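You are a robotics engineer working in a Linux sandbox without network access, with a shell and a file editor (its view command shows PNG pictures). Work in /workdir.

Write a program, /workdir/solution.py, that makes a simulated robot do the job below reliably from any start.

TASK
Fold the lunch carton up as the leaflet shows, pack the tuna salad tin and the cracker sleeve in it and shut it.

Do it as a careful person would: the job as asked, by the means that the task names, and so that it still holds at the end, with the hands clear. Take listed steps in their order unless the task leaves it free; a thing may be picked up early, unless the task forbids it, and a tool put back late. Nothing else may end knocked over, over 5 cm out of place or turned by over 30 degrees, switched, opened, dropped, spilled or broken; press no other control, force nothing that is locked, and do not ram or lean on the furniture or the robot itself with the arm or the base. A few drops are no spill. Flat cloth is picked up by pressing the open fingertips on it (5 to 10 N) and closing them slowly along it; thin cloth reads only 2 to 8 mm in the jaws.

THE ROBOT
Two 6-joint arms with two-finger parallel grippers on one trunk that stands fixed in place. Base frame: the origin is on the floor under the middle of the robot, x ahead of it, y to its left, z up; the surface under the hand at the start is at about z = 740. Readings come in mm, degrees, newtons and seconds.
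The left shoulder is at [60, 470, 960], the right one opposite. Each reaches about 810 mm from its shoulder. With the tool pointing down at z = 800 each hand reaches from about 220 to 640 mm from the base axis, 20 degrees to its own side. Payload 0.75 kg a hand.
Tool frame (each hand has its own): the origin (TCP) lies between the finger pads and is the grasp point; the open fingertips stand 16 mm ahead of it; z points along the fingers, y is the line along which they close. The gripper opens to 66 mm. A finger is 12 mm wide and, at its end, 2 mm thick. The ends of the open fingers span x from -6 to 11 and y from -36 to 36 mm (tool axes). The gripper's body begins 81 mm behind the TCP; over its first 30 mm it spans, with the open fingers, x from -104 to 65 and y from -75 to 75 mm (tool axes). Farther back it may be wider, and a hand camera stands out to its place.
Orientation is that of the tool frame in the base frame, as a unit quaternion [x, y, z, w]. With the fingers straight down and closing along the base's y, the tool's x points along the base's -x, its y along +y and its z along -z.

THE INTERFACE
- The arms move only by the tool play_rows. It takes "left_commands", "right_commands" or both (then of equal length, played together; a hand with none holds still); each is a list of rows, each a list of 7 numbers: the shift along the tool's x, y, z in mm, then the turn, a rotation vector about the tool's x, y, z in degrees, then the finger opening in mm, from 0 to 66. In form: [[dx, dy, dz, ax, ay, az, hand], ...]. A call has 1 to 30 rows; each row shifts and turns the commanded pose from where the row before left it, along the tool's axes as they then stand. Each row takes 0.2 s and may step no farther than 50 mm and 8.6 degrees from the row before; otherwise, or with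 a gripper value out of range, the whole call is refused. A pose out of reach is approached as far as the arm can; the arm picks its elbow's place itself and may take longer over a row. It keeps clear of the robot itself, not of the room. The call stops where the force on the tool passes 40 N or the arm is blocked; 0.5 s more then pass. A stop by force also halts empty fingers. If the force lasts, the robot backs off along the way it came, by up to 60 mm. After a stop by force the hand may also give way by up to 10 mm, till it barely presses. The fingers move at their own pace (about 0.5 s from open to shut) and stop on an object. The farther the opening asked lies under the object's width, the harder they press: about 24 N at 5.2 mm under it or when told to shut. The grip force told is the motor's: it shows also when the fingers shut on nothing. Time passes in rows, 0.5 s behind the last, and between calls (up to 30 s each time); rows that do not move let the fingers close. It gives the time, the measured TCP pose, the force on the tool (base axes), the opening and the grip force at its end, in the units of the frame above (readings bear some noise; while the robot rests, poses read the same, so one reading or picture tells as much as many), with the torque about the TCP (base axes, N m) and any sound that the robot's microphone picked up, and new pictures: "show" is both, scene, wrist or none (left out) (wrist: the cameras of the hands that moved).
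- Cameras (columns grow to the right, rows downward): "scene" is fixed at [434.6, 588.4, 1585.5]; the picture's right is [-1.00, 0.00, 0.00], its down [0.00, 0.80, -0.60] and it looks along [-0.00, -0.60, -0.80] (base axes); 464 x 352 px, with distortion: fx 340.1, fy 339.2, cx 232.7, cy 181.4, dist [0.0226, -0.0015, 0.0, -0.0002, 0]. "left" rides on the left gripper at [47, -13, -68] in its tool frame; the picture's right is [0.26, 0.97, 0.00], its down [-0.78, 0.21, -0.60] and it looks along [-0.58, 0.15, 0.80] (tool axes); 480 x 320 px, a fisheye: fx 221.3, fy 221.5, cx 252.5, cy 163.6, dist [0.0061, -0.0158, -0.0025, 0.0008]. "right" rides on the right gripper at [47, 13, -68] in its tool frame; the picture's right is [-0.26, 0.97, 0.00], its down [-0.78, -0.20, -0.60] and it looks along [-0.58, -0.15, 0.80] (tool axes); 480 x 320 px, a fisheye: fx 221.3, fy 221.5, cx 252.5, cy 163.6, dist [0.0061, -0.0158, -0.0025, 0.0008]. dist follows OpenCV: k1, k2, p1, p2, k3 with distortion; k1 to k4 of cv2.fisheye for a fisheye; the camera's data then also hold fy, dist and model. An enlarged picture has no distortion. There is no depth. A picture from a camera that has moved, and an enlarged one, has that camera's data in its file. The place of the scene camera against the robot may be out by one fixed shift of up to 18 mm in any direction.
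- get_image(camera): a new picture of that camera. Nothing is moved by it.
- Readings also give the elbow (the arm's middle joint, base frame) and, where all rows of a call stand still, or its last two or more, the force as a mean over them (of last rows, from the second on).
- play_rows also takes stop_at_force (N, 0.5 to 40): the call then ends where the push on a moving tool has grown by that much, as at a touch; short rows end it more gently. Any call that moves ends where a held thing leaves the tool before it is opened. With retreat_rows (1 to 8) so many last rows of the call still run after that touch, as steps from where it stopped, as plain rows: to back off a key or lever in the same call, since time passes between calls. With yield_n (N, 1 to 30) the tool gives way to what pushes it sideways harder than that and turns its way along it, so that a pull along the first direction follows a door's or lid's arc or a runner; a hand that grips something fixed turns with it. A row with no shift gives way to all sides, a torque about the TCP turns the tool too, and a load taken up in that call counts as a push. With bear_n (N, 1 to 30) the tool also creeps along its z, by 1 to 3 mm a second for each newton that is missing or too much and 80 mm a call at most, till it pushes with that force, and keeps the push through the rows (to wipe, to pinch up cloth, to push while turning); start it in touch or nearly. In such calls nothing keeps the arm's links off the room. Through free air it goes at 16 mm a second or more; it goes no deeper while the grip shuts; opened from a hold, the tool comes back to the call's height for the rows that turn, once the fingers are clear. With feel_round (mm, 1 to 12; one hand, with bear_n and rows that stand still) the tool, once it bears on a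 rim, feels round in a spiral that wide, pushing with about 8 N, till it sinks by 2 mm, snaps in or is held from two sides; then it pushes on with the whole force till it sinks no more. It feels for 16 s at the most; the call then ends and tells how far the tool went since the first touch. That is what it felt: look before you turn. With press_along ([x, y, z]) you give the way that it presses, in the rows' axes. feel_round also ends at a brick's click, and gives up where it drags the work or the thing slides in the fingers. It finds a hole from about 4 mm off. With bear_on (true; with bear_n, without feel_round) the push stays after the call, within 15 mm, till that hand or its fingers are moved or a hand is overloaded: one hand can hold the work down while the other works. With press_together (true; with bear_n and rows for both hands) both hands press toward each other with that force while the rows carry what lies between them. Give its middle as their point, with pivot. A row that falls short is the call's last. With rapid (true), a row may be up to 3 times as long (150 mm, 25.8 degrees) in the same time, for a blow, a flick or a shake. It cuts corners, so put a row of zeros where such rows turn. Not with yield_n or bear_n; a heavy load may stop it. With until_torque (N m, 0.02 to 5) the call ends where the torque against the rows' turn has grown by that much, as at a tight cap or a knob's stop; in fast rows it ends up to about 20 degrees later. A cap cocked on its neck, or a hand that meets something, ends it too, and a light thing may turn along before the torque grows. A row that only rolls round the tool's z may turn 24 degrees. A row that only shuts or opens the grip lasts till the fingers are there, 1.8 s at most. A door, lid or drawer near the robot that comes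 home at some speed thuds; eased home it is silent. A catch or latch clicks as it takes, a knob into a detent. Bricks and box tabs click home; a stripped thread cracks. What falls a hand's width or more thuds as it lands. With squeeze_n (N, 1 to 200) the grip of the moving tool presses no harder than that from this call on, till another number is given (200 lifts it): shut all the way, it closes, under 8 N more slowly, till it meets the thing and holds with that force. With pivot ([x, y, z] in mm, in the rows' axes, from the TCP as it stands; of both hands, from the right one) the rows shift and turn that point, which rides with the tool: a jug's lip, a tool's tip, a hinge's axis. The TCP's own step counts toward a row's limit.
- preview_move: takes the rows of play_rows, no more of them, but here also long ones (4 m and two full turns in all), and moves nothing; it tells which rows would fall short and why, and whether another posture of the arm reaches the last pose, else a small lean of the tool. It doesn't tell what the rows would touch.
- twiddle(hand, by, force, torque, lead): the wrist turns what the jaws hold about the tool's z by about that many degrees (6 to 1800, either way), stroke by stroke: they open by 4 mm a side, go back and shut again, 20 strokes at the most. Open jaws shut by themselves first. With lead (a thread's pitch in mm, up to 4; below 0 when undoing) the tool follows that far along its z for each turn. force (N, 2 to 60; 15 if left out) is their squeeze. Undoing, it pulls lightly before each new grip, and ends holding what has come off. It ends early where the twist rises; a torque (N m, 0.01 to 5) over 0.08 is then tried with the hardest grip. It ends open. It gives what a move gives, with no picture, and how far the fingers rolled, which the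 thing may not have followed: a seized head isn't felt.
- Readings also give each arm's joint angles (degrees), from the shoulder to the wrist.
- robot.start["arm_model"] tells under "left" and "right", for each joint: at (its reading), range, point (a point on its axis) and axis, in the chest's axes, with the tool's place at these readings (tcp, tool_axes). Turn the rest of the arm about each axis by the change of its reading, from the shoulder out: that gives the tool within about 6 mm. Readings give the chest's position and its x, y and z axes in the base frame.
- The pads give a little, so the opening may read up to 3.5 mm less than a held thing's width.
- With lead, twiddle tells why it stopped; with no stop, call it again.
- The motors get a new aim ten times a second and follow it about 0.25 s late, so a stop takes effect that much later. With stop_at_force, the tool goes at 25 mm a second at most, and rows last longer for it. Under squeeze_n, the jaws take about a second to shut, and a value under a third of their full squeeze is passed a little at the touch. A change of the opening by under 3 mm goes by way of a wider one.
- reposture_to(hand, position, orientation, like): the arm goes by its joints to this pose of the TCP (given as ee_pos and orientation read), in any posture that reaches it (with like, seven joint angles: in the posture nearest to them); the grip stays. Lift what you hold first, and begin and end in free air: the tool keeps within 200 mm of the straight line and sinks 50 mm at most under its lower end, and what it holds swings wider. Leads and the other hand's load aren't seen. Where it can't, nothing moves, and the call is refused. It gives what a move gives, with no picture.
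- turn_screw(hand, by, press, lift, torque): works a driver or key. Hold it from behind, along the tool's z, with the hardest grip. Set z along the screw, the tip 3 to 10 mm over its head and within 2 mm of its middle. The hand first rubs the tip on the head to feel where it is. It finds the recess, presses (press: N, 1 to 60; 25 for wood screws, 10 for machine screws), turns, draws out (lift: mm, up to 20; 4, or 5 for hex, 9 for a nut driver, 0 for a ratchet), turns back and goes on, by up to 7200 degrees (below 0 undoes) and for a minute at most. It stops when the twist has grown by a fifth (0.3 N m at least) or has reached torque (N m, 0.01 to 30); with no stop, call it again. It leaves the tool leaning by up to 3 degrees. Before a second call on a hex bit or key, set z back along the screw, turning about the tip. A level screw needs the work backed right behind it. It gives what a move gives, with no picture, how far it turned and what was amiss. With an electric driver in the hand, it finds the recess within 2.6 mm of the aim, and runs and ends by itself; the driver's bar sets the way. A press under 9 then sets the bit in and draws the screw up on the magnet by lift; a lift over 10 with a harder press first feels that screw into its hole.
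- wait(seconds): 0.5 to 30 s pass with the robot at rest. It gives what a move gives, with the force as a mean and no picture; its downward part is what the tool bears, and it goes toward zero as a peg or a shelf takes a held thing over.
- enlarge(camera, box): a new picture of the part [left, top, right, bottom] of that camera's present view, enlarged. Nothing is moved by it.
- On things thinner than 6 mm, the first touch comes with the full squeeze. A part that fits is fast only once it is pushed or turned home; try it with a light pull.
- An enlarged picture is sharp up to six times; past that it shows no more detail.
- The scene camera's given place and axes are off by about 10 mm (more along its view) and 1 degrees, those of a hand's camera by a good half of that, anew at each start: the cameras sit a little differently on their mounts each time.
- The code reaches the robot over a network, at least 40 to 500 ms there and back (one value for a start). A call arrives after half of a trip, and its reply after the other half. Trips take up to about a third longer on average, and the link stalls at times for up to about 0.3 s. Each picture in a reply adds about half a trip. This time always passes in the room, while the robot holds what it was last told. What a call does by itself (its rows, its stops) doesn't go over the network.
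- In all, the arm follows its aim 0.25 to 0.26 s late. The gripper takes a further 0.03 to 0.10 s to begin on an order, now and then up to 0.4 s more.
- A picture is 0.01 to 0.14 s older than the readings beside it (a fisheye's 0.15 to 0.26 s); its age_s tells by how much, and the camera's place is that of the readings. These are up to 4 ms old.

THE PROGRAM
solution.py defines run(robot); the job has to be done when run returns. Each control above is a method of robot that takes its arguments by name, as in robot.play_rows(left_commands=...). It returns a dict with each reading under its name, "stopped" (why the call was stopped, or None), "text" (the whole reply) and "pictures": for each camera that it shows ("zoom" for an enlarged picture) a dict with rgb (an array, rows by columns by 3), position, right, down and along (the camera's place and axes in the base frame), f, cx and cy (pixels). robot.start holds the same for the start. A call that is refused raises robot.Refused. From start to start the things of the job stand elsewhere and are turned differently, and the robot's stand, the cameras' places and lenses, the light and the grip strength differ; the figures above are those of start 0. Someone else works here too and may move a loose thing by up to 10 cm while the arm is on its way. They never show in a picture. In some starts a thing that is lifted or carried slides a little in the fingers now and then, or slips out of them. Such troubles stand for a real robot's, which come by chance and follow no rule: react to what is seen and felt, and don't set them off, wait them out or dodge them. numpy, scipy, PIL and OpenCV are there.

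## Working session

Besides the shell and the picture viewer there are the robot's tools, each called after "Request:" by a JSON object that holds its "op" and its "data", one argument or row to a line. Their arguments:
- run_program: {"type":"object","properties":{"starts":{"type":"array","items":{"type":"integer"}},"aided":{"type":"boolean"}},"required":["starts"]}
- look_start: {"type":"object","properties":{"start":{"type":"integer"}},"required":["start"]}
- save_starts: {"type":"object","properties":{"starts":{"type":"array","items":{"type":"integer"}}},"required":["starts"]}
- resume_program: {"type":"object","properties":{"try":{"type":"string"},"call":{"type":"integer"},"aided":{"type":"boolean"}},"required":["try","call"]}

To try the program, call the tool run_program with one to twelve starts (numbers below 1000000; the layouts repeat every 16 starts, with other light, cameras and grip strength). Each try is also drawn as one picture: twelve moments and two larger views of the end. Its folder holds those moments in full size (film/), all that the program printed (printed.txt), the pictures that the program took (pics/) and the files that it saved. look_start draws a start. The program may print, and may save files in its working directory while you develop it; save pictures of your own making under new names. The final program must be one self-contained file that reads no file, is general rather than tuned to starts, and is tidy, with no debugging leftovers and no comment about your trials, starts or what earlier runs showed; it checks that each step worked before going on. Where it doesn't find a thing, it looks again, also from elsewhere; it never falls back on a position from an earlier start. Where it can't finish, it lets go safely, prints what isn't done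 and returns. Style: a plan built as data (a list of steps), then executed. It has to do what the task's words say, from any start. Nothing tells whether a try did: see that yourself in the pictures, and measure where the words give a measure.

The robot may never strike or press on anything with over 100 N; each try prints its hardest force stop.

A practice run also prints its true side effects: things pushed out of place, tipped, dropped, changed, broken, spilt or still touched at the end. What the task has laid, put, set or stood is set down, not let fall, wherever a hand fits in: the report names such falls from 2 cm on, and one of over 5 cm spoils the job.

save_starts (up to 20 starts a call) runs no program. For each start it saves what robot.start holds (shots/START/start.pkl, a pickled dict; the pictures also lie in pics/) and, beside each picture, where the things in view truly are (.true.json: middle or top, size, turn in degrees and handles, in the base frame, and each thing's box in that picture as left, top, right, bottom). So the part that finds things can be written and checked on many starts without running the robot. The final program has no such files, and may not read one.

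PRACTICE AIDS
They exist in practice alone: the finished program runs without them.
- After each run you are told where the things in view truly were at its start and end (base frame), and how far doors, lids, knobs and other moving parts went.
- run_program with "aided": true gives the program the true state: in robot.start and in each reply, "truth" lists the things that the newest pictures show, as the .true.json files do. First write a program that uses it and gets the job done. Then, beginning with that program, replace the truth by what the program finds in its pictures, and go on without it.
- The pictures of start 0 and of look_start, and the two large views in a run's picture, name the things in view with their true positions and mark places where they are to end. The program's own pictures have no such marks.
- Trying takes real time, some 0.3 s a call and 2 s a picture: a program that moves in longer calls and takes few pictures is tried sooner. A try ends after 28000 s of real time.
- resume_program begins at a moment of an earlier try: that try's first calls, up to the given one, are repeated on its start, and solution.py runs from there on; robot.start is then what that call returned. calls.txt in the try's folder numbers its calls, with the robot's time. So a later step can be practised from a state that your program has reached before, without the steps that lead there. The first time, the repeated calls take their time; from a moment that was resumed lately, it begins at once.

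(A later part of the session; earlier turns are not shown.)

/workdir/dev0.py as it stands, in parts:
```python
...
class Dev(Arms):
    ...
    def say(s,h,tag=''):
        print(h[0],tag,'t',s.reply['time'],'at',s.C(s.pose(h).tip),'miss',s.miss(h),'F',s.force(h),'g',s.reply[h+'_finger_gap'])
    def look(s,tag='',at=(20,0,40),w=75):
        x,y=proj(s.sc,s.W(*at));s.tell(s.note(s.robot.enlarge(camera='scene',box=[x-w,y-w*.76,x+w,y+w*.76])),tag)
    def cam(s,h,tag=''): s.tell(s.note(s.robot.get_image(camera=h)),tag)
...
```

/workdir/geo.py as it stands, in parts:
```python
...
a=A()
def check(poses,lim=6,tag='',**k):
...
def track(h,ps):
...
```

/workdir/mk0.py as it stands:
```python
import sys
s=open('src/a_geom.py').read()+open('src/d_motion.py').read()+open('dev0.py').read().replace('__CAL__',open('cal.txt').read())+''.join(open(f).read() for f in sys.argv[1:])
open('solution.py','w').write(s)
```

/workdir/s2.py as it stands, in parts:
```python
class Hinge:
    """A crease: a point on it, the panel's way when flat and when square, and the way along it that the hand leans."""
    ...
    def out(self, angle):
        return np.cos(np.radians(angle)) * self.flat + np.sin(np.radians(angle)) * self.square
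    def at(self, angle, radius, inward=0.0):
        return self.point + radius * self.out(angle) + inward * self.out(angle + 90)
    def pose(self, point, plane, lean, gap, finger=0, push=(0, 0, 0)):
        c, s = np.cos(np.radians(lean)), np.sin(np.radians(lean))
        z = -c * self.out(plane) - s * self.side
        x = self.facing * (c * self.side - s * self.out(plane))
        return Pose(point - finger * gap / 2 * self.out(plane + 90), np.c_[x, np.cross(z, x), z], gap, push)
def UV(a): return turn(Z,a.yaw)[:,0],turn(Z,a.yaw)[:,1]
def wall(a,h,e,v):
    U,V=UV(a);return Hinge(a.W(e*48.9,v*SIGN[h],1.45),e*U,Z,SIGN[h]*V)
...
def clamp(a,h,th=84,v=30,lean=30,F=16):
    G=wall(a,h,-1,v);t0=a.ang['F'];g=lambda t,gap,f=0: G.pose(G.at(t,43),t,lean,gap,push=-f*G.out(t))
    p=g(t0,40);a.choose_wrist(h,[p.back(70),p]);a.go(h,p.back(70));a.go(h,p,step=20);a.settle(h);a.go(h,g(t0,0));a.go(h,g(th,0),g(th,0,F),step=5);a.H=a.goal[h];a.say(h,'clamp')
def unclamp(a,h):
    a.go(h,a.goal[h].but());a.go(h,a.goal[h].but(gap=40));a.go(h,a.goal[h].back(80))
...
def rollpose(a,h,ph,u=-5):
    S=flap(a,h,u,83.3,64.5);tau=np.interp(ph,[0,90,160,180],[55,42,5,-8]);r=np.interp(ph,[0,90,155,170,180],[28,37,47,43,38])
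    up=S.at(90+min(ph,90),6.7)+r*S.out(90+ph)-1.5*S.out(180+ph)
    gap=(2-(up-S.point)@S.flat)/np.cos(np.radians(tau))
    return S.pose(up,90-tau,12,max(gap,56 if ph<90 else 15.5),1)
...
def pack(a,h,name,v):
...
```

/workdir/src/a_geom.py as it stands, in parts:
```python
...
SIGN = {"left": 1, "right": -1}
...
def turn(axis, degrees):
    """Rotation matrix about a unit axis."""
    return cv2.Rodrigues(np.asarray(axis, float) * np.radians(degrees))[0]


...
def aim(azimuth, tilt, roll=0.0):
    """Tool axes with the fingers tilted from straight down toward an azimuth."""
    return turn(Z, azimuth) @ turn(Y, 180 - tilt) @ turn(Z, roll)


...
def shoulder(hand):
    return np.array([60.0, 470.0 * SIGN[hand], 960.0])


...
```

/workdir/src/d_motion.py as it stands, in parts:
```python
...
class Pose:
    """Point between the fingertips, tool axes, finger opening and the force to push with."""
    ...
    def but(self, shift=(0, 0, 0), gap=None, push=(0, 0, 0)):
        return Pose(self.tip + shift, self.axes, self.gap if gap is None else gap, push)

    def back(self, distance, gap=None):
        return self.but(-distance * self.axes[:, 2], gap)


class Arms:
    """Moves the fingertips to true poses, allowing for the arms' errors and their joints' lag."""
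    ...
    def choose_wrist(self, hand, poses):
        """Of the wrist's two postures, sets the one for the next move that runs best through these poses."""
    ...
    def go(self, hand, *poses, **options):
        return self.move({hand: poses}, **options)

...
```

Request:
{"op": "resume_program", "data": {
  "try": "039_start0",
  "call": 242,
  "aided": true
}}

```text
start 0: the program ran to its end; ended at 517 s after 66 calls; force stops 0; side effects: lunch carton front is still touched; picture: runs/040_start0/film.png
truly, at the start (base frame, mm): lunch carton middle [382.0, -1.0, 741.0], turned -92.0 degrees; tuna salad tin middle [433.0, 342.0, 749.0], turned -69.0 degrees; lunch carton inside top [386.0, -1.0, 743.0], turned -92.0 degrees; cracker sleeve middle [360.0, -313.0, 749.0], turned -81.0 degrees; lunch carton left front ear middle [306.0, 102.0, 741.0], turned to -0.0 degrees (shut 90.0, open 0.0); lunch carton left outer wall middle [386.0, 114.0, 741.0], turned to -0.0 degrees (shut 90.0, open 0.0); lunch carton left wall top middle [387.0, 148.0, 741.0], turned to -0.0 degrees (shut 90.0, open 0.0); lunch carton left inner wall middle [388.0, 182.0, 741.0], turned to -0.0 degrees (shut 90.0, open 0.0); lunch carton right wall top middle [377.0, -151.0, 741.0], turned to -0.0 degrees (shut 90.0, open 0.0); lunch carton right front ear middle [300.0, -100.0, 741.0], turned to -0.0 degrees (shut 90.0, open 0.0); lunch carton right inner wall middle [376.0, -185.0, 741.0], turned to -0.0 degrees (shut 90.0, open 0.0); lunch carton right outer wall middle [378.0, -116.0, 741.0], turned to -0.0 degrees (shut 90.0, open 0.0); lunch carton front wall middle [302.0, 1.0, 741.0], turned to 0.0 degrees (shut 90.0, open 0.0); lunch carton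 left back ear middle [464.0, 97.0, 741.0], turned to 0.0 degrees (shut 90.0, open 0.0); lunch carton right back ear middle [458.0, -105.0, 741.0], turned to 0.0 degrees (shut 90.0, open 0.0); lunch carton back wall middle [463.0, -4.0, 741.0], turned to -0.0 degrees (shut 90.0, open 0.0)
truly, at the end (base frame, mm): lunch carton middle [391.0, -29.0, 743.0], turned -86.0 degrees; tuna salad tin middle [399.0, -75.0, 754.0], turned 7.0 degrees; lunch carton inside top [395.0, -28.0, 745.0], turned -86.0 degrees; cracker sleeve middle [396.0, 1.0, 754.0], turned -176.0 degrees; lunch carton front wall middle [341.0, -32.0, 773.0], turned to 91.2 degrees (shut 90.0, open 0.0); lunch carton left lid wing middle [461.0, 71.0, 852.0], turned to 8.9 degrees (shut 90.0, open 0.0); lunch carton right wall top middle [394.0, -109.0, 807.0], turned to 78.0 degrees (shut 90.0, open 0.0); lunch carton right inner wall middle [395.0, -105.0, 777.0], turned to 101.2 degrees (shut 90.0, open 0.0); lunch carton right outer wall middle [396.0, -112.0, 775.0], turned to 89.6 degrees (shut 90.0, open 0.0); lunch carton right back ear middle [434.0, -106.0, 780.0], turned to 89.8 degrees (shut 90.0, open 0.0); lunch carton back wall middle [449.0, -24.0, 776.0], turned to 70.2 degrees (shut 90.0, open 0.0); lunch carton left inner wall middle [384.0, 47.0, 777.0], turned to 97.4 degrees (shut 90.0, open 0.0); lunch carton left wall top middle [382.0, 51.0, 807.0], turned to 81.9 degrees (shut 90.0, open 0.0); lunch carton left back ear middle [422.0, 54.0, 780.0], turned to 89.8 degrees (shut 90.0, open 0.0); lunch carton left outer wall middle [383.0, 54.0, 775.0], turned to 89.6 degrees (shut 90.0, open 0.0); lunch carton lid middle [472.0, -23.0, 851.0], turned to 1.2 degrees (shut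 90.0, open 0.0)
truly, parts that move: lunch carton left front ear turns from 90 (shut) to 0 (open) degrees: -0 at the start, -0 to 89.4 on the way, 89.4 at the end; lunch carton left outer wall turns from 90 (shut) to 0 (open) degrees: -0 at the start, -0 to 89.6 on the way, 89.6 at the end; lunch carton left wall top turns from 90 (shut) to 0 (open) degrees: -0 at the start, -0 to 82 on the way, 81.9 at the end; lunch carton left inner wall turns from 90 (shut) to 0 (open) degrees: -0 at the start, -0 to 99 on the way, 97.4 at the end; lunch carton right wall top turns from 90 (shut) to 0 (open) degrees: -0 at the start, -0 to 79.6 on the way, 78 at the end; lunch carton right front ear turns from 90 (shut) to 0 (open) degrees: -0 at the start, -0 to 90 on the way, 89.4 at the end; lunch carton right inner wall turns from 90 (shut) to 0 (open) degrees: -0 at the start, -0 to 109.8 on the way, 101.2 at the end; lunch carton right outer wall turns from 90 (shut) to 0 (open) degrees: -0 at the start, -0 to 90.4 on the way, 89.6 at the end
  LOOK  [392.2 -30. ] 2.4 0 lbe=89 liw=97 low=90 lwt=82 rbe=89 rfe=89 riw=101 row=90 rwt=78
  LOOK  [392.2 -30. ] 2.4 0 lbe=89 lfe=89 liw=97 low=90 lwt=82 rbe=89 rfe=89 riw=101 row=90 rwt=78
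  LOOK  [392.2 -30. ] 2.4 0 B=68 F=88 lbe=89 low=90 rbe=89 riw=101 row=90 rwt=78
[433.0, 342.0, 749.0] [433. 342. 740.]
l grip t 425.1 at [ 56.1 371.2   7.5] miss [-0.   1.2  0.5] F [1.4 0.8 2.5] g 51.4
  LOOK  [392.1 -30. ] 2.5 0 B=68 F=88 liw=97 lwt=82 rbe=89 rfe=89 riw=101 row=90 rwt=78
l down t 439.0 at [  3.5 -33.4  16.2] miss [-0.6 -0.4 -0.4] F [-0.8  1.2  2.9] g 51.4
  LOOK  [392.2 -30. ] 2.4 0 B=68 F=88 lbe=89 lfe=89 liw=97 low=90 lwt=82 rbe=89 rfe=89 riw=101 row=90 rwt=78
  LOOK  [392.2 -30. ] 2.4 0 B=68 F=88 lfe=89 liw=97 low=90 lwt=82 rbe=89 rfe=89 riw=101 row=90 rwt=78
[  4.4 -34.2  12. ] 3.0 0
  LOOK  [392.2 -30. ] 2.4 0 lbe=89 lfe=89 liw=97 low=90 lwt=82 rbe=89 rfe=89 riw=101 row=90 rwt=78
[360.0, -313.0, 749.0] [ 360. -313.  740.]
r grip t 455.4 at [ -44.3 -282.4    5.9] miss [-0.3 -1.  -1.1] F [ 0.1 -0.2  3.9] g 47.0
  LOOK  [392. -30.] 2.2 0 B=68 F=88 lbe=89 lfe=89 liw=97 low=90 lwt=82 riw=101 rwt=78
r down t 470.0 at [ 5.7 30.8 15. ] miss [ 1.7 -1.1 -1.1] F [-1.3 -1.5  1.4] g 47.0
  LOOK  [392.2 -30.3] 2.5 0 B=68 F=88 lbe=89 lfe=89 liw=97 low=90 lwt=82 rbe=89 rfe=89 riw=101 row=90 rwt=78
  LOOK  [392.2 -30.3] 2.5 0 B=68 F=88 lbe=89 lfe=89 liw=97 low=90 lwt=82 rfe=89 riw=101 row=90 rwt=78
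[ 8.1 29.  12. ] -178.0 0
r clamp t 487.2 at [-49.7 -30.7  45.7] miss [-0.  -0.7  1.3] F [-2.1 -1.8 13.8] g 2.5
l  t 492.6 at [65.2 66.5 51. ] miss [16.8 12.3 -0.8] F [12.7 -3.9 -4.1] g 0.0
  LOOK sq [389.  -26.3] 6.3 6 B=70 F=91 L=9 lbe=90 liw=97 llw=24 low=90 lwt=82 rfe=89 riw=101 row=90 rwt=78
  LOOK rel [391.2 -28. ] 4.6 4 B=70 F=91 L=6 lbe=90 liw=97 llw=19 low=90 lwt=82 rfe=89 riw=101 row=90 rwt=78
  LOOK  [391.  -28.8] 4.1 4 B=70 F=91 L=6 lbe=90 liw=97 llw=20 low=90 lwt=82 rfe=89 riw=101 row=90 rwt=78
  LOOK  [391.  -28.8] 4.1 2 B=70 F=91 lbe=90 lfe=89 liw=97 llw=9 lwt=82 rbe=90 rfe=89 riw=101 row=90 rwt=78
```

```bash
cd /workdir
cat >> s2.py <<'E'
def lidh(a,h,v=0,B=None):
    W=wall(a,h,1,v);B=a.ang['B'] if B is None else B;return Hinge(W.at(B,63.5),W.out(B),W.out(B+90),W.side)
def wingh(a,h,l=55):
    L=lidh(a,h,72);t=a.ang.get('L',0);return Hinge(L.at(t,l),L.side,L.out(t+90),L.out(t))
def slide(a,o,c,yaw=0):
    R=turn(Z,yaw-a.yaw);c=np.array([*c,740.]);H=a.H
    a.H=Pose(c+R@(H.tip-a.c),R@H.axes,0,H.push);a.go(o,H.but(),a.H.but(),a.H,step=10);a.c,a.yaw=c,yaw
def pinchpose(H,al,lean,r=38):
    up=H.at(al,r,-1.5);tau=np.interp(al,[30,90,170],[45,25,3])
    gap=(up-H.point)@H.out(90-tau)+3
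    return H.pose(up,-tau,lean,np.clip(gap,0,66),1)
E
cat > g1.py <<'E'
exec(open('geo.py').read());exec(open('s2.py').read())
a.c=np.array([350,60,740.]);a.ang=dict(B=70,F=89,L=0)
k=dict(B=70,F=89,lfe=90,lbe=90,rfe=90,rbe=90,low=90,row=90,lwt=90,rwt=90,liw=90,riw=90)
G=wall(a,'right',-1,30);cl=G.pose(G.at(89,43),89,30,3)
h='left';H=wingh(a,h)
for f in (1,-1):
  H.facing=f
  for al in (0,50,100,130,150): check({h:H.pose(H.at(al,38),al,15,3),'right':cl},tag=al,llw=al,**k)
  for al in (40,90,130,175): check({h:pinchpose(H,al,35),'right':cl},tag=f'p{al}',llw=al,**k)
E
python3 g1.py
```

```text
0 L[106, -88, 74, -56], tip+/llw 0, tip-/llw 0, f+/llw 0, f-/llw 0, R[92, 32, 27, -57], tip+/F 0, tip-/F 0, f+/F 0, f-/F 0, hands tip+ 171
50 L[135, 11, -32, 159], tip+/llw 0, tip-/llw 0, f+/llw 0, f-/llw 0, R[92, 32, 27, -57], tip+/F 0, tip-/F 0, f+/F 0, f-/F 0, hands rail 83
100 L[104, 70, 59, 60], tip+/llw 0, tip-/llw 0, f+/llw 0, f-/llw 0, R[92, 32, 27, -57], tip+/F 0, tip-/F 0, f+/F 0, f-/F 0, hands rail 0
130 L[64, 54, 94, 72], tip+/llw 0, tip-/llw 0, f+/llw 0, f-/llw 0, R[92, 32, 27, -57], tip+/F 0, tip-/F 0, f+/F 0, f-/F 0, hands hous 1
150 L UNREACH, tip+/llw 0, tip-/llw 0, f+/llw 0, f-/llw 0, rail/L 0, rail/T 0, rail/rlw 0, hous/row 0, hous/rwt 0, hous/riw 1, R[92, 32, 27, -57], tip+/F 0, tip-/F 0, f+/F 0, f-/F 0, hands hous 1
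p40 L[57, -58, 105, -70], tip+/llw 0, tip-/L 4, tip-/llw 4, f+/llw 2, R[92, 32, 27, -57], tip+/F 0, tip-/F 0, f+/F 0, f-/F 0, hands tip- 146
p90 L[78, -62, 86, -73], tip+/llw 0, tip-/L 0, tip-/llw 5, f+/llw 3, f-/L 0, f-/llw 3, R[92, 32, 27, -57], tip+/F 0, tip-/F 0, f+/F 0, f-/F 0, hands tip+ 121
p130 L[85, -66, 75, -77], tip+/llw 0, tip-/L 0, f+/llw 2, f-/L 0, f-/T 5, f-/llw 3, R[92, 32, 27, -57], tip+/F 0, tip-/F 0, f+/F 0, f-/F 0, hands tip+ 106
p175 L[89, -69, 65, -82], tip+/L 3, tip+/llw 0, tip-/L 0, tip-/llw 3, f+/L 3, f+/T 4, f+/llw 1, f-/L 0, f-/T 4, f-/llw 3, R[92, 32, 27, -57], tip+/F 0, tip-/F 0, f+/F 0, f-/F 0, hands tip+ 106
0 L[105, -88, 74, 123], tip+/llw 0, tip-/llw 0, f+/llw 0, f-/llw 0, R[92, 32, 27, -57], tip+/F 0, tip-/F 0, f+/F 0, f-/F 0, hands tip- 171
50 L[135, 11, -31, -21], tip+/llw 0, tip-/llw 0, f+/llw 0, f-/llw 0, R[92, 32, 27, -57], tip+/F 0, tip-/F 0, f+/F 0, f-/F 0, hands rail 79
100 L[104, 70, 59, -119], tip+/llw 0, tip-/llw 0, f+/llw 0, f-/llw 0, R[92, 32, 27, -57], tip+/F 0, tip-/F 0, f+/F 0, f-/F 0, hands rail 1
130 L[64, 54, 94, -108], tip+/llw 0, tip-/llw 0, f+/llw 0, f-/llw 0, R[92, 32, 27, -57], tip+/F 0, tip-/F 0, f+/F 0, f-/F 0, hands body 1
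150 L UNREACH, tip+/llw 0, tip-/llw 0, f+/llw 0, f-/llw 0, rail/L 0, rail/T 0, rail/rlw 0, R[92, 32, 27, -57], tip+/F 0, tip-/F 0, f+/F 0, f-/F 0, hands rail 1
p40 L[57, -58, 105, 110], tip+/L 4, tip+/llw 4, tip-/llw 0, f-/llw 1, R[92, 32, 27, -57], tip+/F 0, tip-/F 0, f+/F 0, f-/F 0, hands tip+ 146
p90 L[77, -62, 87, 106], tip+/L 0, tip+/llw 6, tip-/llw 0, f+/L 0, f+/llw 3, f-/llw 2, R[92, 32, 27, -57], tip+/F 0, tip-/F 0, f+/F 0, f-/F 0, hands tip- 121
p130 L[84, -66, 75, 102], tip+/L 0, tip-/llw 0, f+/L 0, f+/T 2, f+/llw 3, f-/llw 2, R[92, 32, 27, -57], tip+/F 0, tip-/F 0, f+/F 0, f-/F 0, hands tip- 106
p175 L[88, -68, 65, 97], tip+/L 0, tip+/llw 3, tip-/L 3, tip-/llw 0, f+/L 0, f+/T 3, f+/llw 3, f-/L 3, f-/T 4, f-/llw 1, R[92, 32, 27, -57], tip+/F 0, tip-/F 0, f+/F 0, f-/F 0, hands tip- 106
```

```bash
cd /workdir && cat >> s2.py <<'E'
def pinchpose(H,al,lean=20,r=40,f=0):
    up=H.at(al,r,-1.5);tau=np.interp(al,[0,90,170],[40,22,3])
    gap=(up-H.point)@H.out(90-tau)+3
    return H.pose(up,-tau,lean,np.clip(gap,0,66),1,f*H.out(al+90))
def foldwing(a,h):
    H=wingh(a,h,48);n=h[0]+'lw';a0=a.ang.get(n,0)
    p=pinchpose(H,a0-18);a.choose_wrist(h,[p.back(60)]+[pinchpose(H,x) for x in range(0,181,20)])
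    a.go(h,p.but(90*H.flat),p,step=25)
    for al in (45,90,130,175):
        a.go(h,*[pinchpose(H,x,f=np.interp(x,[90,150],[4,0])) for x in (al-28,al-14,al)],step=6);a.say(h,al);a.cam(h)
    a.go(h,a.goal[h].but(gap=0));a.say(h,'pinch');a.cam(h)
    a.go(h,pinchpose(H,110).but(gap=66));a.go(h,a.goal[h].but(70*H.flat));a.cam(h,'rel')
E
cat > e.py <<'E'
def run(robot):
    A=Arms.anchor;Arms.anchor=Arms.resync
    a=Dev(robot);a.look();a.go('left',a.goal['left'].but((0,60,0)));unclamp(a,'right');A(a,'left');A(a,'right');a.look();clamp(a,'right',89);slide(a,'right',(350,0));a.cam('left')
    foldwing(a,'left');robot.wait(seconds=30);a.look()
    h='left';B=wall(a,h,1,55)
    b=lambda t,f=0: Pose(B.at(t,48,-6),turn(Z,a.yaw)@aim(-125,62,0),0,f*B.out(t+90))
    a.choose_wrist(h,[b(60).back(80),b(95)]);a.go(h,b(55).back(80),b(55))
    for t,f in ((75,0),(85,0),(95,0),(95,6)):
        a.go(h,b(t,f),step=4);a.say(h);a.cam(h,'sq')
    a.go(h,b(60),step=5);a.cam(h,'rel')
    a.go(h,b(60).back(90));a.look()
E
python3 mk0.py s2.py e.py; tail -1 runs/040_start0/calls.txt
```

```text
308 517.2 s enlarge
```

Request:
{"op": "resume_program", "data": {
  "try": "040_start0",
  "call": 307,
  "aided": true
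}}

```text
start 0: the program crashed; ended at 533 s after 17 calls; force stops 0; side effects: lunch carton front is still touched; picture: runs/041_start0/film.png
truly, at the start (base frame, mm): lunch carton middle [382.0, -1.0, 741.0], turned -92.0 degrees; tuna salad tin middle [433.0, 342.0, 749.0], turned -69.0 degrees; lunch carton inside top [386.0, -1.0, 743.0], turned -92.0 degrees; cracker sleeve middle [360.0, -313.0, 749.0], turned -81.0 degrees; lunch carton left front ear middle [306.0, 102.0, 741.0], turned to -0.0 degrees (shut 90.0, open 0.0); lunch carton left outer wall middle [386.0, 114.0, 741.0], turned to -0.0 degrees (shut 90.0, open 0.0); lunch carton left wall top middle [387.0, 148.0, 741.0], turned to -0.0 degrees (shut 90.0, open 0.0); lunch carton left inner wall middle [388.0, 182.0, 741.0], turned to -0.0 degrees (shut 90.0, open 0.0); lunch carton right wall top middle [377.0, -151.0, 741.0], turned to -0.0 degrees (shut 90.0, open 0.0); lunch carton right front ear middle [300.0, -100.0, 741.0], turned to -0.0 degrees (shut 90.0, open 0.0); lunch carton right inner wall middle [376.0, -185.0, 741.0], turned to -0.0 degrees (shut 90.0, open 0.0); lunch carton right outer wall middle [378.0, -116.0, 741.0], turned to -0.0 degrees (shut 90.0, open 0.0); lunch carton front wall middle [302.0, 1.0, 741.0], turned to 0.0 degrees (shut 90.0, open 0.0); lunch carton left back ear middle [464.0, 97.0, 741.0], turned to 0.0 degrees (shut 90.0, open 0.0); lunch carton right back ear middle [458.0, -105.0, 741.0], turned to 0.0 degrees (shut 90.0, open 0.0); lunch carton back wall middle [463.0, -4.0, 741.0], turned to -0.0 degrees (shut 90.0, open 0.0)
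truly, at the end (base frame, mm): lunch carton middle [350.0, -2.0, 741.0], turned -89.0 degrees; tuna salad tin middle [356.0, -45.0, 752.0], turned 1.0 degrees; lunch carton inside top [354.0, -2.0, 743.0], turned -89.0 degrees; cracker sleeve middle [357.0, 28.0, 752.0], turned -179.0 degrees; lunch carton front wall middle [301.0, -3.0, 773.0], turned to 90.4 degrees (shut 90.0, open 0.0); lunch carton right front ear middle [324.0, -83.0, 771.0], turned to 89.4 degrees (shut 90.0, open 0.0); lunch carton right wall top middle [351.0, -82.0, 805.0], turned to 77.9 degrees (shut 90.0, open 0.0); lunch carton right inner wall middle [351.0, -79.0, 775.0], turned to 101.3 degrees (shut 90.0, open 0.0); lunch carton right outer wall middle [351.0, -86.0, 773.0], turned to 89.6 degrees (shut 90.0, open 0.0); lunch carton right back ear middle [390.0, -81.0, 777.0], turned to 89.8 degrees (shut 90.0, open 0.0); lunch carton left lid wing middle [432.0, 94.0, 846.0], turned to 9.0 degrees (shut 90.0, open 0.0); lunch carton back wall middle [410.0, -1.0, 771.0], turned to 70.0 degrees (shut 90.0, open 0.0); lunch carton left inner wall middle [349.0, 74.0, 775.0], turned to 97.5 degrees (shut 90.0, open 0.0); lunch carton left wall top middle [349.0, 78.0, 805.0], turned to 81.8 degrees (shut 90.0, open 0.0); lunch carton left outer wall middle [349.0, 81.0, 773.0], turned to 89.6 degrees (shut 90.0, open 0.0); lunch carton lid middle [437.0, -1.0, 845.0], turned to 0.0 degrees (shut 90.0, open 0.0)
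truly, parts that move: lunch carton left front ear turns from 90 (shut) to 0 (open) degrees: -0 at the start, -0 to -0 on the way, -0 at the end; lunch carton left outer wall turns from 90 (shut) to 0 (open) degrees: -0 at the start, -0 to 89.6 on the way, 89.6 at the end; lunch carton left wall top turns from 90 (shut) to 0 (open) degrees: -0 at the start, -0 to 82 on the way, 81.8 at the end; lunch carton left inner wall turns from 90 (shut) to 0 (open) degrees: -0 at the start, -0 to 97.5 on the way, 97.5 at the end; lunch carton right wall top turns from 90 (shut) to 0 (open) degrees: -0 at the start, -0 to 78 on the way, 77.9 at the end; lunch carton right front ear turns from 90 (shut) to 0 (open) degrees: -0 at the start, -0 to 89.4 on the way, 89.4 at the end; lunch carton right inner wall turns from 90 (shut) to 0 (open) degrees: -0 at the start, -0 to 101.3 on the way, 101.3 at the end; lunch carton right outer wall turns from 90 (shut) to 0 (open) degrees: -0 at the start, -0 to 89.7 on the way, 89.6 at the end
  LOOK  [391. -28.] 4.2 2 B=70 F=91 lbe=90 liw=98 llw=9 low=90 lwt=82 rbe=90 rfe=89 riw=101 row=90 rwt=78
  LOOK  [387.  -31.8] 2.9 0 B=70 F=91 lbe=90 llw=9 lwt=82 rbe=90 rfe=89 riw=101 row=90 rwt=78
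r clamp t 530.7 at [-49.9 -29.6  44.7] miss [-0.3  0.4  0.2] F [3.7 4.6 9.6] g 2.4
  LOOK  [350.  -2.] 0.8 0 B=70 F=90 liw=98 llw=9 low=90 lwt=82 rbe=90 rfe=89 riw=101 row=90 rwt=78
Traceback (most recent call last):
  File "solution.py", line 440, in run
    foldwing(a,'left');robot.wait(seconds=30);a.look()
    ~~~~~~~~^^^^^^^^^^
  File "solution.py", line 431, in foldwing
    p=pinchpose(H,a0-18);a.choose_wrist(h,[p.back(60)]+[pinchpose(H,x) for x in range(0,181,20)])
                         ~~~~~~~~~~~~~~^^^^^^^^^^^^^^^^^^^^^^^^^^^^^^^^^^^^^^^^^^^^^^^^^^^^^^^^^^
  File "solution.py", line 181, in choose_wrist
    raise Trouble(f"the {hand} hand can't work at {poses[-1].tip.round()}")
<run_path>.Trouble: the left hand can't work at [436.  31. 846.]
```

```bash
cd /workdir && cat > g1.py <<'E'
exec(open('geo.py').read());exec(open('s2.py').read())
for B in (70,90):
  a.c=np.array([350,0,740.]);a.ang=dict(B=B,F=89,L=0)
  k=dict(B=B,F=89,lfe=90,lbe=90,rfe=90,rbe=90,low=90,row=90,lwt=90,rwt=90,liw=90,riw=90)
  h='left';H=wingh(a,h,48)
  track(h,[pinchpose(H,-9).back(60),pinchpose(H,-9).but(90*H.flat)]+[pinchpose(H,x) for x in range(-15,181,20)])
E
python3 g1.py; sed -i 's/a.choose_wrist(h,\[p.back(60)\]+\[pinchpose/a.choose_wrist(h,[p.but(90*H.flat)]+[pinchpose/' s2.py
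python3 - <<'E'
s=open('e.py').read()
i=s.index("a.go('left',a.goal");j=s.index("\n",i)
s=s[:i]+"a.H=a.goal['right'].but(gap=0,push=(0,0,-16));slide(a,'right',(335,0));a.cam('left')"+s[j:]
open('e.py','w').write(s)
E
python3 mk0.py s2.py e.py; tail -1 runs/041_start0/calls.txt
```

```text
   X -67/112/-67 -75/108/-79 -74/105/-75 -74/100/-72 -75/95/-70 -77/90/-69 -79/85/-68 -82/80/-68 -85/74/-68 -88/69/-69 -90/65/-69
   X 113/-112/113 105/-108/101 106/-105/105 106/-100/108 105/-95/110 103/-90/111 101/-85/112 98/-80/112 95/-74/112 92/-69/111 90/-65/111
   -62/99/-57 -58/96/-45 -64/93/-54 -65/90/-52 -68/86/-50 -71/81/-49 -75/76/-47 -80/72/-46 -85/68/-45 -90/63/-44 -95/60/-42 -100/56/-41
   118/-99/123 122/-96/135 116/-93/126 115/-90/128 112/-86/130 109/-81/131 105/-76/133 100/-72/134 95/-68/135 90/-63/136 85/-60/138 80/-56/139
324 533.1 s get_image
```

Request:
{"op": "resume_program", "data": {
  "try": "041_start0",
  "call": 323,
  "aided": true
}}

```text
start 0: the program crashed; ended at 535 s after 4 calls; force stops 0; side effects: lunch carton front is still touched; lc tin does not stay where it was left; picture: runs/042_start0/film.png
truly, at the start (base frame, mm): lunch carton middle [382.0, -1.0, 741.0], turned -92.0 degrees; tuna salad tin middle [433.0, 342.0, 749.0], turned -69.0 degrees; lunch carton inside top [386.0, -1.0, 743.0], turned -92.0 degrees; cracker sleeve middle [360.0, -313.0, 749.0], turned -81.0 degrees; lunch carton left front ear middle [306.0, 102.0, 741.0], turned to -0.0 degrees (shut 90.0, open 0.0); lunch carton left outer wall middle [386.0, 114.0, 741.0], turned to -0.0 degrees (shut 90.0, open 0.0); lunch carton left wall top middle [387.0, 148.0, 741.0], turned to -0.0 degrees (shut 90.0, open 0.0); lunch carton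 left inner wall middle [388.0, 182.0, 741.0], turned to -0.0 degrees (shut 90.0, open 0.0); lunch carton right wall top middle [377.0, -151.0, 741.0], turned to -0.0 degrees (shut 90.0, open 0.0); lunch carton right front ear middle [300.0, -100.0, 741.0], turned to -0.0 degrees (shut 90.0, open 0.0); lunch carton right inner wall middle [376.0, -185.0, 741.0], turned to -0.0 degrees (shut 90.0, open 0.0); lunch carton right outer wall middle [378.0, -116.0, 741.0], turned to -0.0 degrees (shut 90.0, open 0.0); lunch carton front wall middle [302.0, 1.0, 741.0], turned to 0.0 degrees (shut 90.0, open 0.0); lunch carton left back ear middle [464.0, 97.0, 741.0], turned to 0.0 degrees (shut 90.0, open 0.0); lunch carton right back ear middle [458.0, -105.0, 741.0], turned to 0.0 degrees (shut 90.0, open 0.0); lunch carton back wall middle [463.0, -4.0, 741.0], turned to -0.0 degrees (shut 90.0, open 0.0)
truly, at the end (base frame, mm): lunch carton middle [347.0, -4.0, 746.0], turned -91.0 degrees; tuna salad tin middle [351.0, -47.0, 756.0], turned 0.0 degrees; lunch carton inside top [351.0, -4.0, 747.0], turned -91.0 degrees; cracker sleeve middle [354.0, 27.0, 757.0], turned 179.0 degrees; lunch carton front wall middle [295.0, -3.0, 772.0], turned to 90.3 degrees (shut 90.0, open 0.0); lunch carton right wall top middle [340.0, -84.0, 809.0], turned to 77.9 degrees (shut 90.0, open 0.0); lunch carton right inner wall middle [343.0, -80.0, 779.0], turned to 101.3 degrees (shut 90.0, open 0.0); lunch carton right outer wall middle [343.0, -87.0, 777.0], turned to 89.6 degrees (shut 90.0, open 0.0); lunch carton right back ear middle [382.0, -84.0, 784.0], turned to 89.8 degrees (shut 90.0, open 0.0); lunch carton left lid wing middle [422.0, 90.0, 857.0], turned to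 9.0 degrees (shut 90.0, open 0.0); lunch carton back wall middle [404.0, -5.0, 780.0], turned to 70.0 degrees (shut 90.0, open 0.0); lunch carton left inner wall middle [345.0, 73.0, 779.0], turned to 97.5 degrees (shut 90.0, open 0.0); lunch carton left wall top middle [343.0, 77.0, 809.0], turned to 81.8 degrees (shut 90.0, open 0.0); lunch carton left outer wall middle [345.0, 80.0, 777.0], turned to 89.6 degrees (shut 90.0, open 0.0); lunch carton lid middle [424.0, -5.0, 856.0], turned to 0.0 degrees (shut 90.0, open 0.0); lunch carton left back ear middle [384.0, 76.0, 784.0], turned to 89.8 degrees (shut 90.0, open 0.0)
truly, parts that move: lunch carton left front ear turns from 90 (shut) to 0 (open) degrees: -0 at the start, -0 to -0 on the way, -0 at the end; lunch carton left outer wall turns from 90 (shut) to 0 (open) degrees: -0 at the start, -0 to 89.6 on the way, 89.6 at the end; lunch carton left wall top turns from 90 (shut) to 0 (open) degrees: -0 at the start, -0 to 81.8 on the way, 81.8 at the end; lunch carton left inner wall turns from 90 (shut) to 0 (open) degrees: -0 at the start, -0 to 97.5 on the way, 97.5 at the end; lunch carton right wall top turns from 90 (shut) to 0 (open) degrees: -0 at the start, -0 to 77.9 on the way, 77.9 at the end; lunch carton right front ear turns from 90 (shut) to 0 (open) degrees: -0 at the start, -0 to -0 on the way, -0 at the end; lunch carton right inner wall turns from 90 (shut) to 0 (open) degrees: -0 at the start, -0 to 101.3 on the way, 101.3 at the end; lunch carton right outer wall turns from 90 (shut) to 0 (open) degrees: -0 at the start, -0 to 89.6 on the way, 89.6 at the end
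  LOOK  [350.  -2.] 0.8 0 B=70 F=90 lbe=90 liw=98 llw=9 low=90 lwt=82 rbe=90 riw=101 row=90 rwt=78
  LOOK  [347.   -3.7] -0.7 5 B=70 F=90 lbe=90 liw=98 llw=9 low=90 lwt=82 rbe=90 riw=101 row=90 rwt=78
Traceback (most recent call last):
  File "solution.py", line 440, in run
    foldwing(a,'left');robot.wait(seconds=30);a.look()
    ~~~~~~~~^^^^^^^^^^
  File "solution.py", line 431, in foldwing
    p=pinchpose(H,a0-18);a.choose_wrist(h,[p.but(90*H.flat)]+[pinchpose(H,x) for x in range(0,181,20)])
                         ~~~~~~~~~~~~~~^^^^^^^^^^^^^^^^^^^^^^^^^^^^^^^^^^^^^^^^^^^^^^^^^^^^^^^^^^^^^^^^
  File "solution.py", line 181, in choose_wrist
    raise Trouble(f"the {hand} hand can't work at {poses[-1].tip.round()}")
<run_path>.Trouble: the left hand can't work at [434.  27. 846.]
```

```bash
cd /workdir && sed -i 's/tau=np.interp(al,\[0,90,170\],\[40,22,3\])/tau=np.interp(al,[0,90,170],[32,22,3])/; s/p=pinchpose(H,a0-18)/p=pinchpose(H,a0-14)/; s/p.but(90\*H.flat)/p.but(60*H.flat)/g' s2.py && cat > g1.py <<'E'
exec(open('geo.py').read());exec(open('s2.py').read())
a.c=np.array([335,0,740.]);a.ang=dict(B=70,F=89,L=0)
h='left';H=wingh(a,h,48)
for p in [pinchpose(H,-9).but(60*H.flat)]+[pinchpose(H,x) for x in range(-15,181,30)]: print(np.linalg.norm(p.tip-216*p.axes[:,2]-shoulder(h)).round(),end=' ')
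E
python3 g1.py
python3 - <<'E'
s=open('e.py').read()
i=s.index("a.H=a.goal");j=s.index("\n",i)
s=s[:i]+"unclamp(a,'right');A(a,'left');A(a,'right');a.look();clamp(a,'right',89);slide(a,'right',(330,40));a.cam('left')"+s[j:]
open('e.py','w').write(s)
E
python3 mk0.py s2.py e.py
```

```text
526.0 547.0 530.0 510.0 497.0 485.0 472.0 462.0 
```

Request:
{"op": "resume_program", "data": {
  "try": "041_start0",
  "call": 323,
  "aided": true
}}

```text
start 0: the program ran to its end; ended at 615 s after 46 calls; force stops 0; side effects: lunch carton front is still touched; picture: runs/043_start0/film.png
truly, at the start (base frame, mm): lunch carton middle [382.0, -1.0, 741.0], turned -92.0 degrees; tuna salad tin middle [433.0, 342.0, 749.0], turned -69.0 degrees; lunch carton inside top [386.0, -1.0, 743.0], turned -92.0 degrees; cracker sleeve middle [360.0, -313.0, 749.0], turned -81.0 degrees; lunch carton left front ear middle [306.0, 102.0, 741.0], turned to -0.0 degrees (shut 90.0, open 0.0); lunch carton left outer wall middle [386.0, 114.0, 741.0], turned to -0.0 degrees (shut 90.0, open 0.0); lunch carton left wall top middle [387.0, 148.0, 741.0], turned to -0.0 degrees (shut 90.0, open 0.0); lunch carton left inner wall middle [388.0, 182.0, 741.0], turned to -0.0 degrees (shut 90.0, open 0.0); lunch carton right wall top middle [377.0, -151.0, 741.0], turned to -0.0 degrees (shut 90.0, open 0.0); lunch carton right front ear middle [300.0, -100.0, 741.0], turned to -0.0 degrees (shut 90.0, open 0.0); lunch carton right inner wall middle [376.0, -185.0, 741.0], turned to -0.0 degrees (shut 90.0, open 0.0); lunch carton right outer wall middle [378.0, -116.0, 741.0], turned to -0.0 degrees (shut 90.0, open 0.0); lunch carton front wall middle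 [302.0, 1.0, 741.0], turned to 0.0 degrees (shut 90.0, open 0.0); lunch carton left back ear middle [464.0, 97.0, 741.0], turned to 0.0 degrees (shut 90.0, open 0.0); lunch carton right back ear middle [458.0, -105.0, 741.0], turned to 0.0 degrees (shut 90.0, open 0.0); lunch carton back wall middle [463.0, -4.0, 741.0], turned to -0.0 degrees (shut 90.0, open 0.0)
truly, at the end (base frame, mm): lunch carton middle [330.0, 41.0, 743.0], turned -89.0 degrees; tuna salad tin middle [338.0, -1.0, 754.0], turned 1.0 degrees; lunch carton inside top [334.0, 41.0, 745.0], turned -89.0 degrees; cracker sleeve middle [336.0, 72.0, 754.0], turned -179.0 degrees; lunch carton front wall middle [281.0, 40.0, 773.0], turned to 91.1 degrees (shut 90.0, open 0.0); lunch carton right wall top middle [330.0, -39.0, 807.0], turned to 77.9 degrees (shut 90.0, open 0.0); lunch carton right inner wall middle [331.0, -35.0, 777.0], turned to 101.3 degrees (shut 90.0, open 0.0); lunch carton right outer wall middle [331.0, -42.0, 775.0], turned to 89.6 degrees (shut 90.0, open 0.0); lunch carton right back ear middle [370.0, -38.0, 780.0], turned to 89.7 degrees (shut 90.0, open 0.0); lunch carton left lid wing middle [391.0, 113.0, 857.0], turned to 94.1 degrees (shut 90.0, open 0.0); lunch carton back wall middle [389.0, 42.0, 775.0], turned to 70.2 degrees (shut 90.0, open 0.0); lunch carton left back ear middle [367.0, 122.0, 780.0], turned to 89.8 degrees (shut 90.0, open 0.0); lunch carton left inner wall middle [328.0, 118.0, 777.0], turned to 97.6 degrees (shut 90.0, open 0.0); lunch carton left wall top middle [327.0, 121.0, 807.0], turned to 81.7 degrees (shut 90.0, open 0.0); lunch carton left outer wall middle [328.0, 125.0, 775.0], turned to 89.6 degrees (shut 90.0, open 0.0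); lunch carton lid middle [414.0, 43.0, 850.0], turned to -1.0 degrees (shut 90.0, open 0.0)
truly, parts that move: lunch carton left front ear turns from 90 (shut) to 0 (open) degrees: -0 at the start, -0 to -0 on the way, -0 at the end; lunch carton left outer wall turns from 90 (shut) to 0 (open) degrees: -0 at the start, -0 to 89.6 on the way, 89.6 at the end; lunch carton left wall top turns from 90 (shut) to 0 (open) degrees: -0 at the start, -0 to 81.8 on the way, 81.7 at the end; lunch carton left inner wall turns from 90 (shut) to 0 (open) degrees: -0 at the start, -0 to 97.6 on the way, 97.6 at the end; lunch carton right wall top turns from 90 (shut) to 0 (open) degrees: -0 at the start, -0 to 77.9 on the way, 77.9 at the end; lunch carton right front ear turns from 90 (shut) to 0 (open) degrees: -0 at the start, -0 to 89.4 on the way, 89.4 at the end; lunch carton right inner wall turns from 90 (shut) to 0 (open) degrees: -0 at the start, -0 to 101.3 on the way, 101.3 at the end; lunch carton right outer wall turns from 90 (shut) to 0 (open) degrees: -0 at the start, -0 to 89.6 on the way, 89.6 at the end
lbe=90 liw=98 llw=9 low=90 lwt=82 rbe=90 riw=101 row=90 rwt=78
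  LOOK  [343.   -4.3] 0.5 0 B=70 F=90 lbe=90 llw=9 lwt=82 rbe=90 rfe=89 riw=101 row=90 rwt=78
r clamp t 547.0 at [-50.6 -30.1  44.4] miss [-0.9 -0.1 -0. ] F [ 2.2  1.7 11.4] g 2.4
  LOOK  [332.2  36.7] 0.4 0 B=70 F=90 lbe=90 liw=98 llw=9 low=90 lwt=82 rbe=90 rfe=89 riw=101 row=90 rwt=78
l 45 t 557.5 at [ 74.1  91.5 108.5] miss [-4.4 -0.7 -0.9] F [ 8.2  0.1 -5.2] g 40.9
  LOOK  [332.2  37.3] 0.4 1 B=70 F=90 L=3 lbe=90 liw=98 llw=47 low=90 lwt=82 rbe=90 rfe=89 riw=101 row=90 rwt=78
l 90 t 560.1 at [ 67.3  65.  111.8] miss [ 0.  -0.2 -1.6] F [ 7.2 -0.1 -6.1] g 40.8
  LOOK  [332.2  37.7] 0.4 1 F=90 L=2 lbe=90 liw=98 llw=94 low=90 lwt=82 rbe=90 rfe=89 riw=101 row=90 rwt=78
l 130 t 562.2 at [ 74.3  47.7 110.6] miss [ 3.8  4.4 -1.6] F [ 6.9  0.1 -0.6] g 28.8
  LOOK  [332.   37.7] 0.5 0 B=70 F=90 L=1 lbe=90 liw=98 llw=133 lwt=82 rbe=90 rfe=89 riw=101 row=90 rwt=78
l 175 t 564.1 at [ 88.9  37.3 106.4] miss [ 3.4  6.5 -0.5] F [4.7 1.6 0.6] g 6.2
  LOOK  [334.   36.3] -1.5 0 B=70 F=90 L=-1 lbe=90 liw=98 llw=172 lwt=82 rbe=90 rfe=89 riw=101 row=90 rwt=78
l pinch t 565.2 at [ 86.2  41.8 106.1] miss [ 4.2  6.4 -0.8] F [ 5.4  1.8 -1. ] g 6.2
  LOOK  [334.   36.3] -1.5 0 B=70 F=90 L=-1 lbe=90 liw=98 llw=172 lwt=82 rbe=90 rfe=89 riw=101 row=90 rwt=78
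  LOOK rel [334.   36.7] -1.4 0 B=70 F=90 lbe=90 liw=98 llw=94 low=90 lwt=82 rbe=90 rfe=89 riw=101 row=90 rwt=78
  LOOK  [334.  38.] -0.8 0 B=70 F=90 L=-1 lbe=90 liw=98 llw=94 low=90 lwt=82 rbe=89 riw=101 row=90 rwt=78
l  t 607.0 at [70.1 57.6 44.6] miss [ 3.   2.6 -1.7] F [10.6 -4.  -5.8] g 0.0
  LOOK sq [334.   38.7] -0.7 2 B=70 F=90 L=-1 lbe=90 liw=98 llw=94 low=90 lwt=82 rbe=89 riw=101 row=90 rwt=78
l  t 608.5 at [66.5 58.2 49.1] miss [7.4 3.9 0.3] F [11.4 -3.5 -4.2] g 0.0
  LOOK sq [332.8  39.8] -0.2 4 B=70 F=91 L=-1 lbe=90 liw=98 llw=94 low=90 lwt=82 rbe=89 riw=101 row=90 rwt=78
l  t 610.0 at [64.1 57.9 51.1] miss [11.7  5.3  1.3] F [13.2 -0.9 -4.6] g 0.0
  LOOK sq [331.2  40.7] 0.7 5 B=70 F=91 L=-1 lbe=90 liw=98 llw=94 low=90 lwt=82 rbe=89 riw=101 row=90 rwt=78
l  t 611.0 at [66.2 56.5 51.1] miss [11.2  5.7  1.3] F [14.2  1.1 -1.8] g 0.0
  LOOK sq [330.8  41. ] 1.1 5 B=70 F=91 L=-1 lbe=90 liw=98 llw=94 low=90 lwt=82 rbe=89 riw=101 row=90 rwt=78
  LOOK rel [330.7  41. ] 1.1 3 B=70 F=91 L=-1 lbe=90 liw=98 llw=94 low=90 lwt=82 rbe=90 riw=101 row=90 rwt=78
  LOOK  [330.3  41. ] 1.1 2 B=70 F=91 L=-1 lbe=90 liw=98 llw=94 low=90 lwt=82 rbe=90 riw=101 row=90 rwt=78
```

```bash
cd /workdir
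cat >> s2.py <<'E'
def square(a,h):
    t0=a.ang['B'];B=wall(a,h,1,46);U,V=UV(a);V=V*SIGN[h]
    b=lambda t: Pose(B.at(t,170,np.interp(t,[30,90],[-26,-12])),turn(Z,a.yaw)@aim(-80*SIGN[h],58,0),0)
    p=b(t0-5);a.choose_wrist(h,[p.but(70*V),p,b(100)])
    a.go(h,b(110).but(110*V),p.but(110*V),p,step=25);a.cam(h,'in')
    for t in (80,90,96,102): a.go(h,b(t),step=10);a.cam(h,t)
    a.go(h,b(70),step=15);a.cam(h,'rel');a.go(h,b(70).but(110*V))
def latch(a,h):
    p=rollpose(a,h,180);a.heard=''
    for k in range(3):
        a.go(h,p.but(-10*Z,0),step=2);a.cam(h,'dn')
        if 'click' in a.heard: break
        a.go(h,p.but(-10*Z,18),p.but(7*Z,18),step=4);a.go(h,p.but(7*Z,0))
    a.go(h,p.but(gap=40),squeeze_n=200);a.go(h,a.goal[h].back(70));a.cam(h,'rel')
E
cat > e.py <<'E'
def run(robot):
    A=Arms.anchor;Arms.anchor=Arms.resync
    a=Dev(robot);h='left';a.cam(h);p=rollpose(a,h,180)
    a.go(h,p.but(7*Z,0),step=2,squeeze_n=5);a.say(h);a.cam(h);unclamp(a,'right');A(a,'right');a.cam(h)
    square(a,'right');a.say(h);latch(a,h);robot.wait(seconds=30);a.look()
E
python3 mk0.py s2.py e.py
```

```text
(no output)
```

Request:
{"op": "resume_program", "data": {
  "try": "035_start0",
  "call": 151,
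  "aided": true
}}

```text
start 0: the program ran to its end; ended at 376 s after 39 calls; force stops 0; side effects: none; picture: runs/044_start0/film.png
truly, at the start (base frame, mm): lunch carton middle [382.0, -1.0, 741.0], turned -92.0 degrees; tuna salad tin middle [433.0, 342.0, 749.0], turned -69.0 degrees; lunch carton inside top [386.0, -1.0, 743.0], turned -92.0 degrees; cracker sleeve middle [360.0, -313.0, 749.0], turned -81.0 degrees; lunch carton left front ear middle [306.0, 102.0, 741.0], turned to -0.0 degrees (shut 90.0, open 0.0); lunch carton left outer wall middle [386.0, 114.0, 741.0], turned to -0.0 degrees (shut 90.0, open 0.0); lunch carton left wall top middle [387.0, 148.0, 741.0], turned to -0.0 degrees (shut 90.0, open 0.0); lunch carton left inner wall middle [388.0, 182.0, 741.0], turned to -0.0 degrees (shut 90.0, open 0.0); lunch carton right wall top middle [377.0, -151.0, 741.0], turned to -0.0 degrees (shut 90.0, open 0.0); lunch carton right front ear middle [300.0, -100.0, 741.0], turned to -0.0 degrees (shut 90.0, open 0.0); lunch carton right inner wall middle [376.0, -185.0, 741.0], turned to -0.0 degrees (shut 90.0, open 0.0); lunch carton right outer wall middle [378.0, -116.0, 741.0], turned to -0.0 degrees (shut 90.0, open 0.0); lunch carton front wall middle [302.0, 1.0, 741.0], turned to 0.0 degrees (shut 90.0, open 0.0); lunch carton left back ear middle [464.0, 97.0, 741.0], turned to 0.0 degrees (shut 90.0, open 0.0); lunch carton right back ear middle [458.0, -105.0, 741.0], turned to 0.0 degrees (shut 90.0, open 0.0); lunch carton back wall middle [463.0, -4.0, 741.0], turned to -0.0 degrees (shut 90.0, open 0.0)
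truly, at the end (base frame, mm): lunch carton middle [339.0, -2.0, 741.0], turned -83.0 degrees; tuna salad tin middle [433.0, 342.0, 749.0], turned -69.0 degrees; lunch carton inside top [343.0, -2.0, 743.0], turned -83.0 degrees; cracker sleeve middle [360.0, -313.0, 749.0], turned -81.0 degrees; lunch carton left inner wall middle [327.0, 90.0, 805.0], turned to 64.0 degrees (shut 90.0, open 0.0); lunch carton left lid wing middle [413.0, 103.0, 845.0], turned to 0.1 degrees (shut 90.0, open 0.0); lunch carton left back ear middle [368.0, 89.0, 777.0], turned to 70.6 degrees (shut 90.0, open 0.0); lunch carton left wall top middle [324.0, 120.0, 793.0], turned to 49.2 degrees (shut 90.0, open 0.0); lunch carton lid middle [425.0, 9.0, 845.0], turned to 0.4 degrees (shut 90.0, open 0.0); lunch carton left outer wall middle [326.0, 101.0, 766.0], turned to 50.2 degrees (shut 90.0, open 0.0); lunch carton left front ear middle [292.0, 78.0, 776.0], turned to 74.8 degrees (shut 90.0, open 0.0); lunch carton back wall middle [398.0, 5.0, 771.0], turned to 70.1 degrees (shut 90.0, open 0.0); lunch carton tuck flap middle [449.0, 12.0, 916.0], turned to 0.7 degrees (shut 90.0, open 0.0); lunch carton right lid wing middle [436.0, -86.0, 845.0], turned to 0.0 degrees (shut 90.0, open 0.0); lunch carton front wall middle [283.0, -9.0, 772.0], turned to 76.0 degrees (shut 90.0, open 0.0); lunch carton right back ear middle [390.0, -84.0, 776.0], turned to 68.7 degrees (shut 90.0, open 0.0)
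truly, parts that move: lunch carton left front ear turns from 90 (shut) to 0 (open) degrees: -0 at the start, -0 to 90.1 on the way, 74.8 at the end; lunch carton left outer wall turns from 90 (shut) to 0 (open) degrees: -0 at the start, -0 to 90.4 on the way, 50.2 at the end; lunch carton left wall top turns from 90 (shut) to 0 (open) degrees: -0 at the start, -0 to 73.8 on the way, 49.2 at the end; lunch carton left inner wall turns from 90 (shut) to 0 (open) degrees: -0 at the start, -0 to 108.9 on the way, 64 at the end; lunch carton right wall top turns from 90 (shut) to 0 (open) degrees: -0 at the start, -0 to 0.7 on the way, 0.6 at the end; lunch carton right front ear turns from 90 (shut) to 0 (open) degrees: -0 at the start, -0 to 69.1 on the way, 53.8 at the end; lunch carton right inner wall turns from 90 (shut) to 0 (open) degrees: -0 at the start, -0 to -0 on the way, -0 at the end; lunch carton right outer wall turns from 90 (shut) to 0 (open) degrees: -0 at the start, -0 to 1.5 on the way, 1.3 at the end
  LOOK  [386.2  -7. ] -0.2 0 B=68 F=89 lbe=89 lfe=90 liw=108 low=90 lwt=72 rbe=69 rfe=69 rwt=1
l  t 301.1 at [-11.3  82.   32.2] miss [-6.3 -0.7 -2.3] F [-4.7  3.7 -4.3] g 10.9
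  LOOK  [385.   -6.2] 0.7 4 B=68 F=91 lbe=89 liw=108 low=90 lwt=73 rbe=69 rfe=69 row=2 rwt=1
  LOOK  [384.  -3.] -1.3 1 B=69 F=84 lbe=89 lfe=89 liw=107 low=90 lwt=74 rbe=69 rfe=54 row=1
  LOOK in [386.   -2.3] -0.7 1 B=70 F=84 lbe=90 lfe=90 liw=106 low=90 lwt=74 rbe=69
  LOOK 80 [387.   -3.2] -2.9 5 B=71 F=84 L=6 T=2 lbe=90 lfe=90 liw=106 low=90 lwt=74 rbe=69
  LOOK 90 [370.3 -10. ] -9.4 6 B=71 F=84 L=5 T=3 lbe=90 lfe=90 liw=106 low=90 lwt=74 rbe=69
  LOOK 96 [359.7 -12.2] -14.2 8 B=71 F=84 L=5 T=3 lbe=90 lfe=90 liw=106 low=90 lwt=74 rbe=69
  LOOK 102 [349.4 -10.9] -19.1 10 B=71 F=84 L=4 T=2 lbe=90 lfe=90 liw=106 low=90 lwt=74 rbe=69
  TEXT ['stopped in row 6 (left hand): the held thing left the tool; the commanded pose is now the measured one']
  LOOK rel [376.    0.2] -4.1 2 B=71 F=83 L=8 T=1 lbe=90 lfe=90 liw=108 low=90 lwt=72 rbe=69
l  t 322.2 at [-2.2 80.9 32. ] miss [-0.7 -1.4 -0.1] F [-0.7  0.5 -0.2] g 10.7
  LOOK dn [378.    0.9] -1.2 0 B=71 F=83 L=1 T=1 lbe=90 lfe=90 liw=108 low=90 lwt=72 rbe=69
  LOOK dn [377.3   0.8] -3.1 0 B=70 F=80 L=1 T=1 lbe=90 lfe=90 liw=107 low=90 lwt=73 rbe=69
  LOOK dn [377.9  -0.8] -5.0 0 B=70 F=80 L=1 T=1 lbe=90 lfe=90 liw=107 low=90 lwt=74 rbe=69
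  LOOK rel [345.   -1.7] 7.0 25 B=69 F=78 T=1 lbe=77 lfe=81 liw=64 low=62 lwt=50 rbe=69 rfe=54
  LOOK  [339.   -1.9] 6.9 0 B=70 F=76 T=1 lbe=71 lfe=75 liw=64 low=50 lwt=49 rbe=69
```

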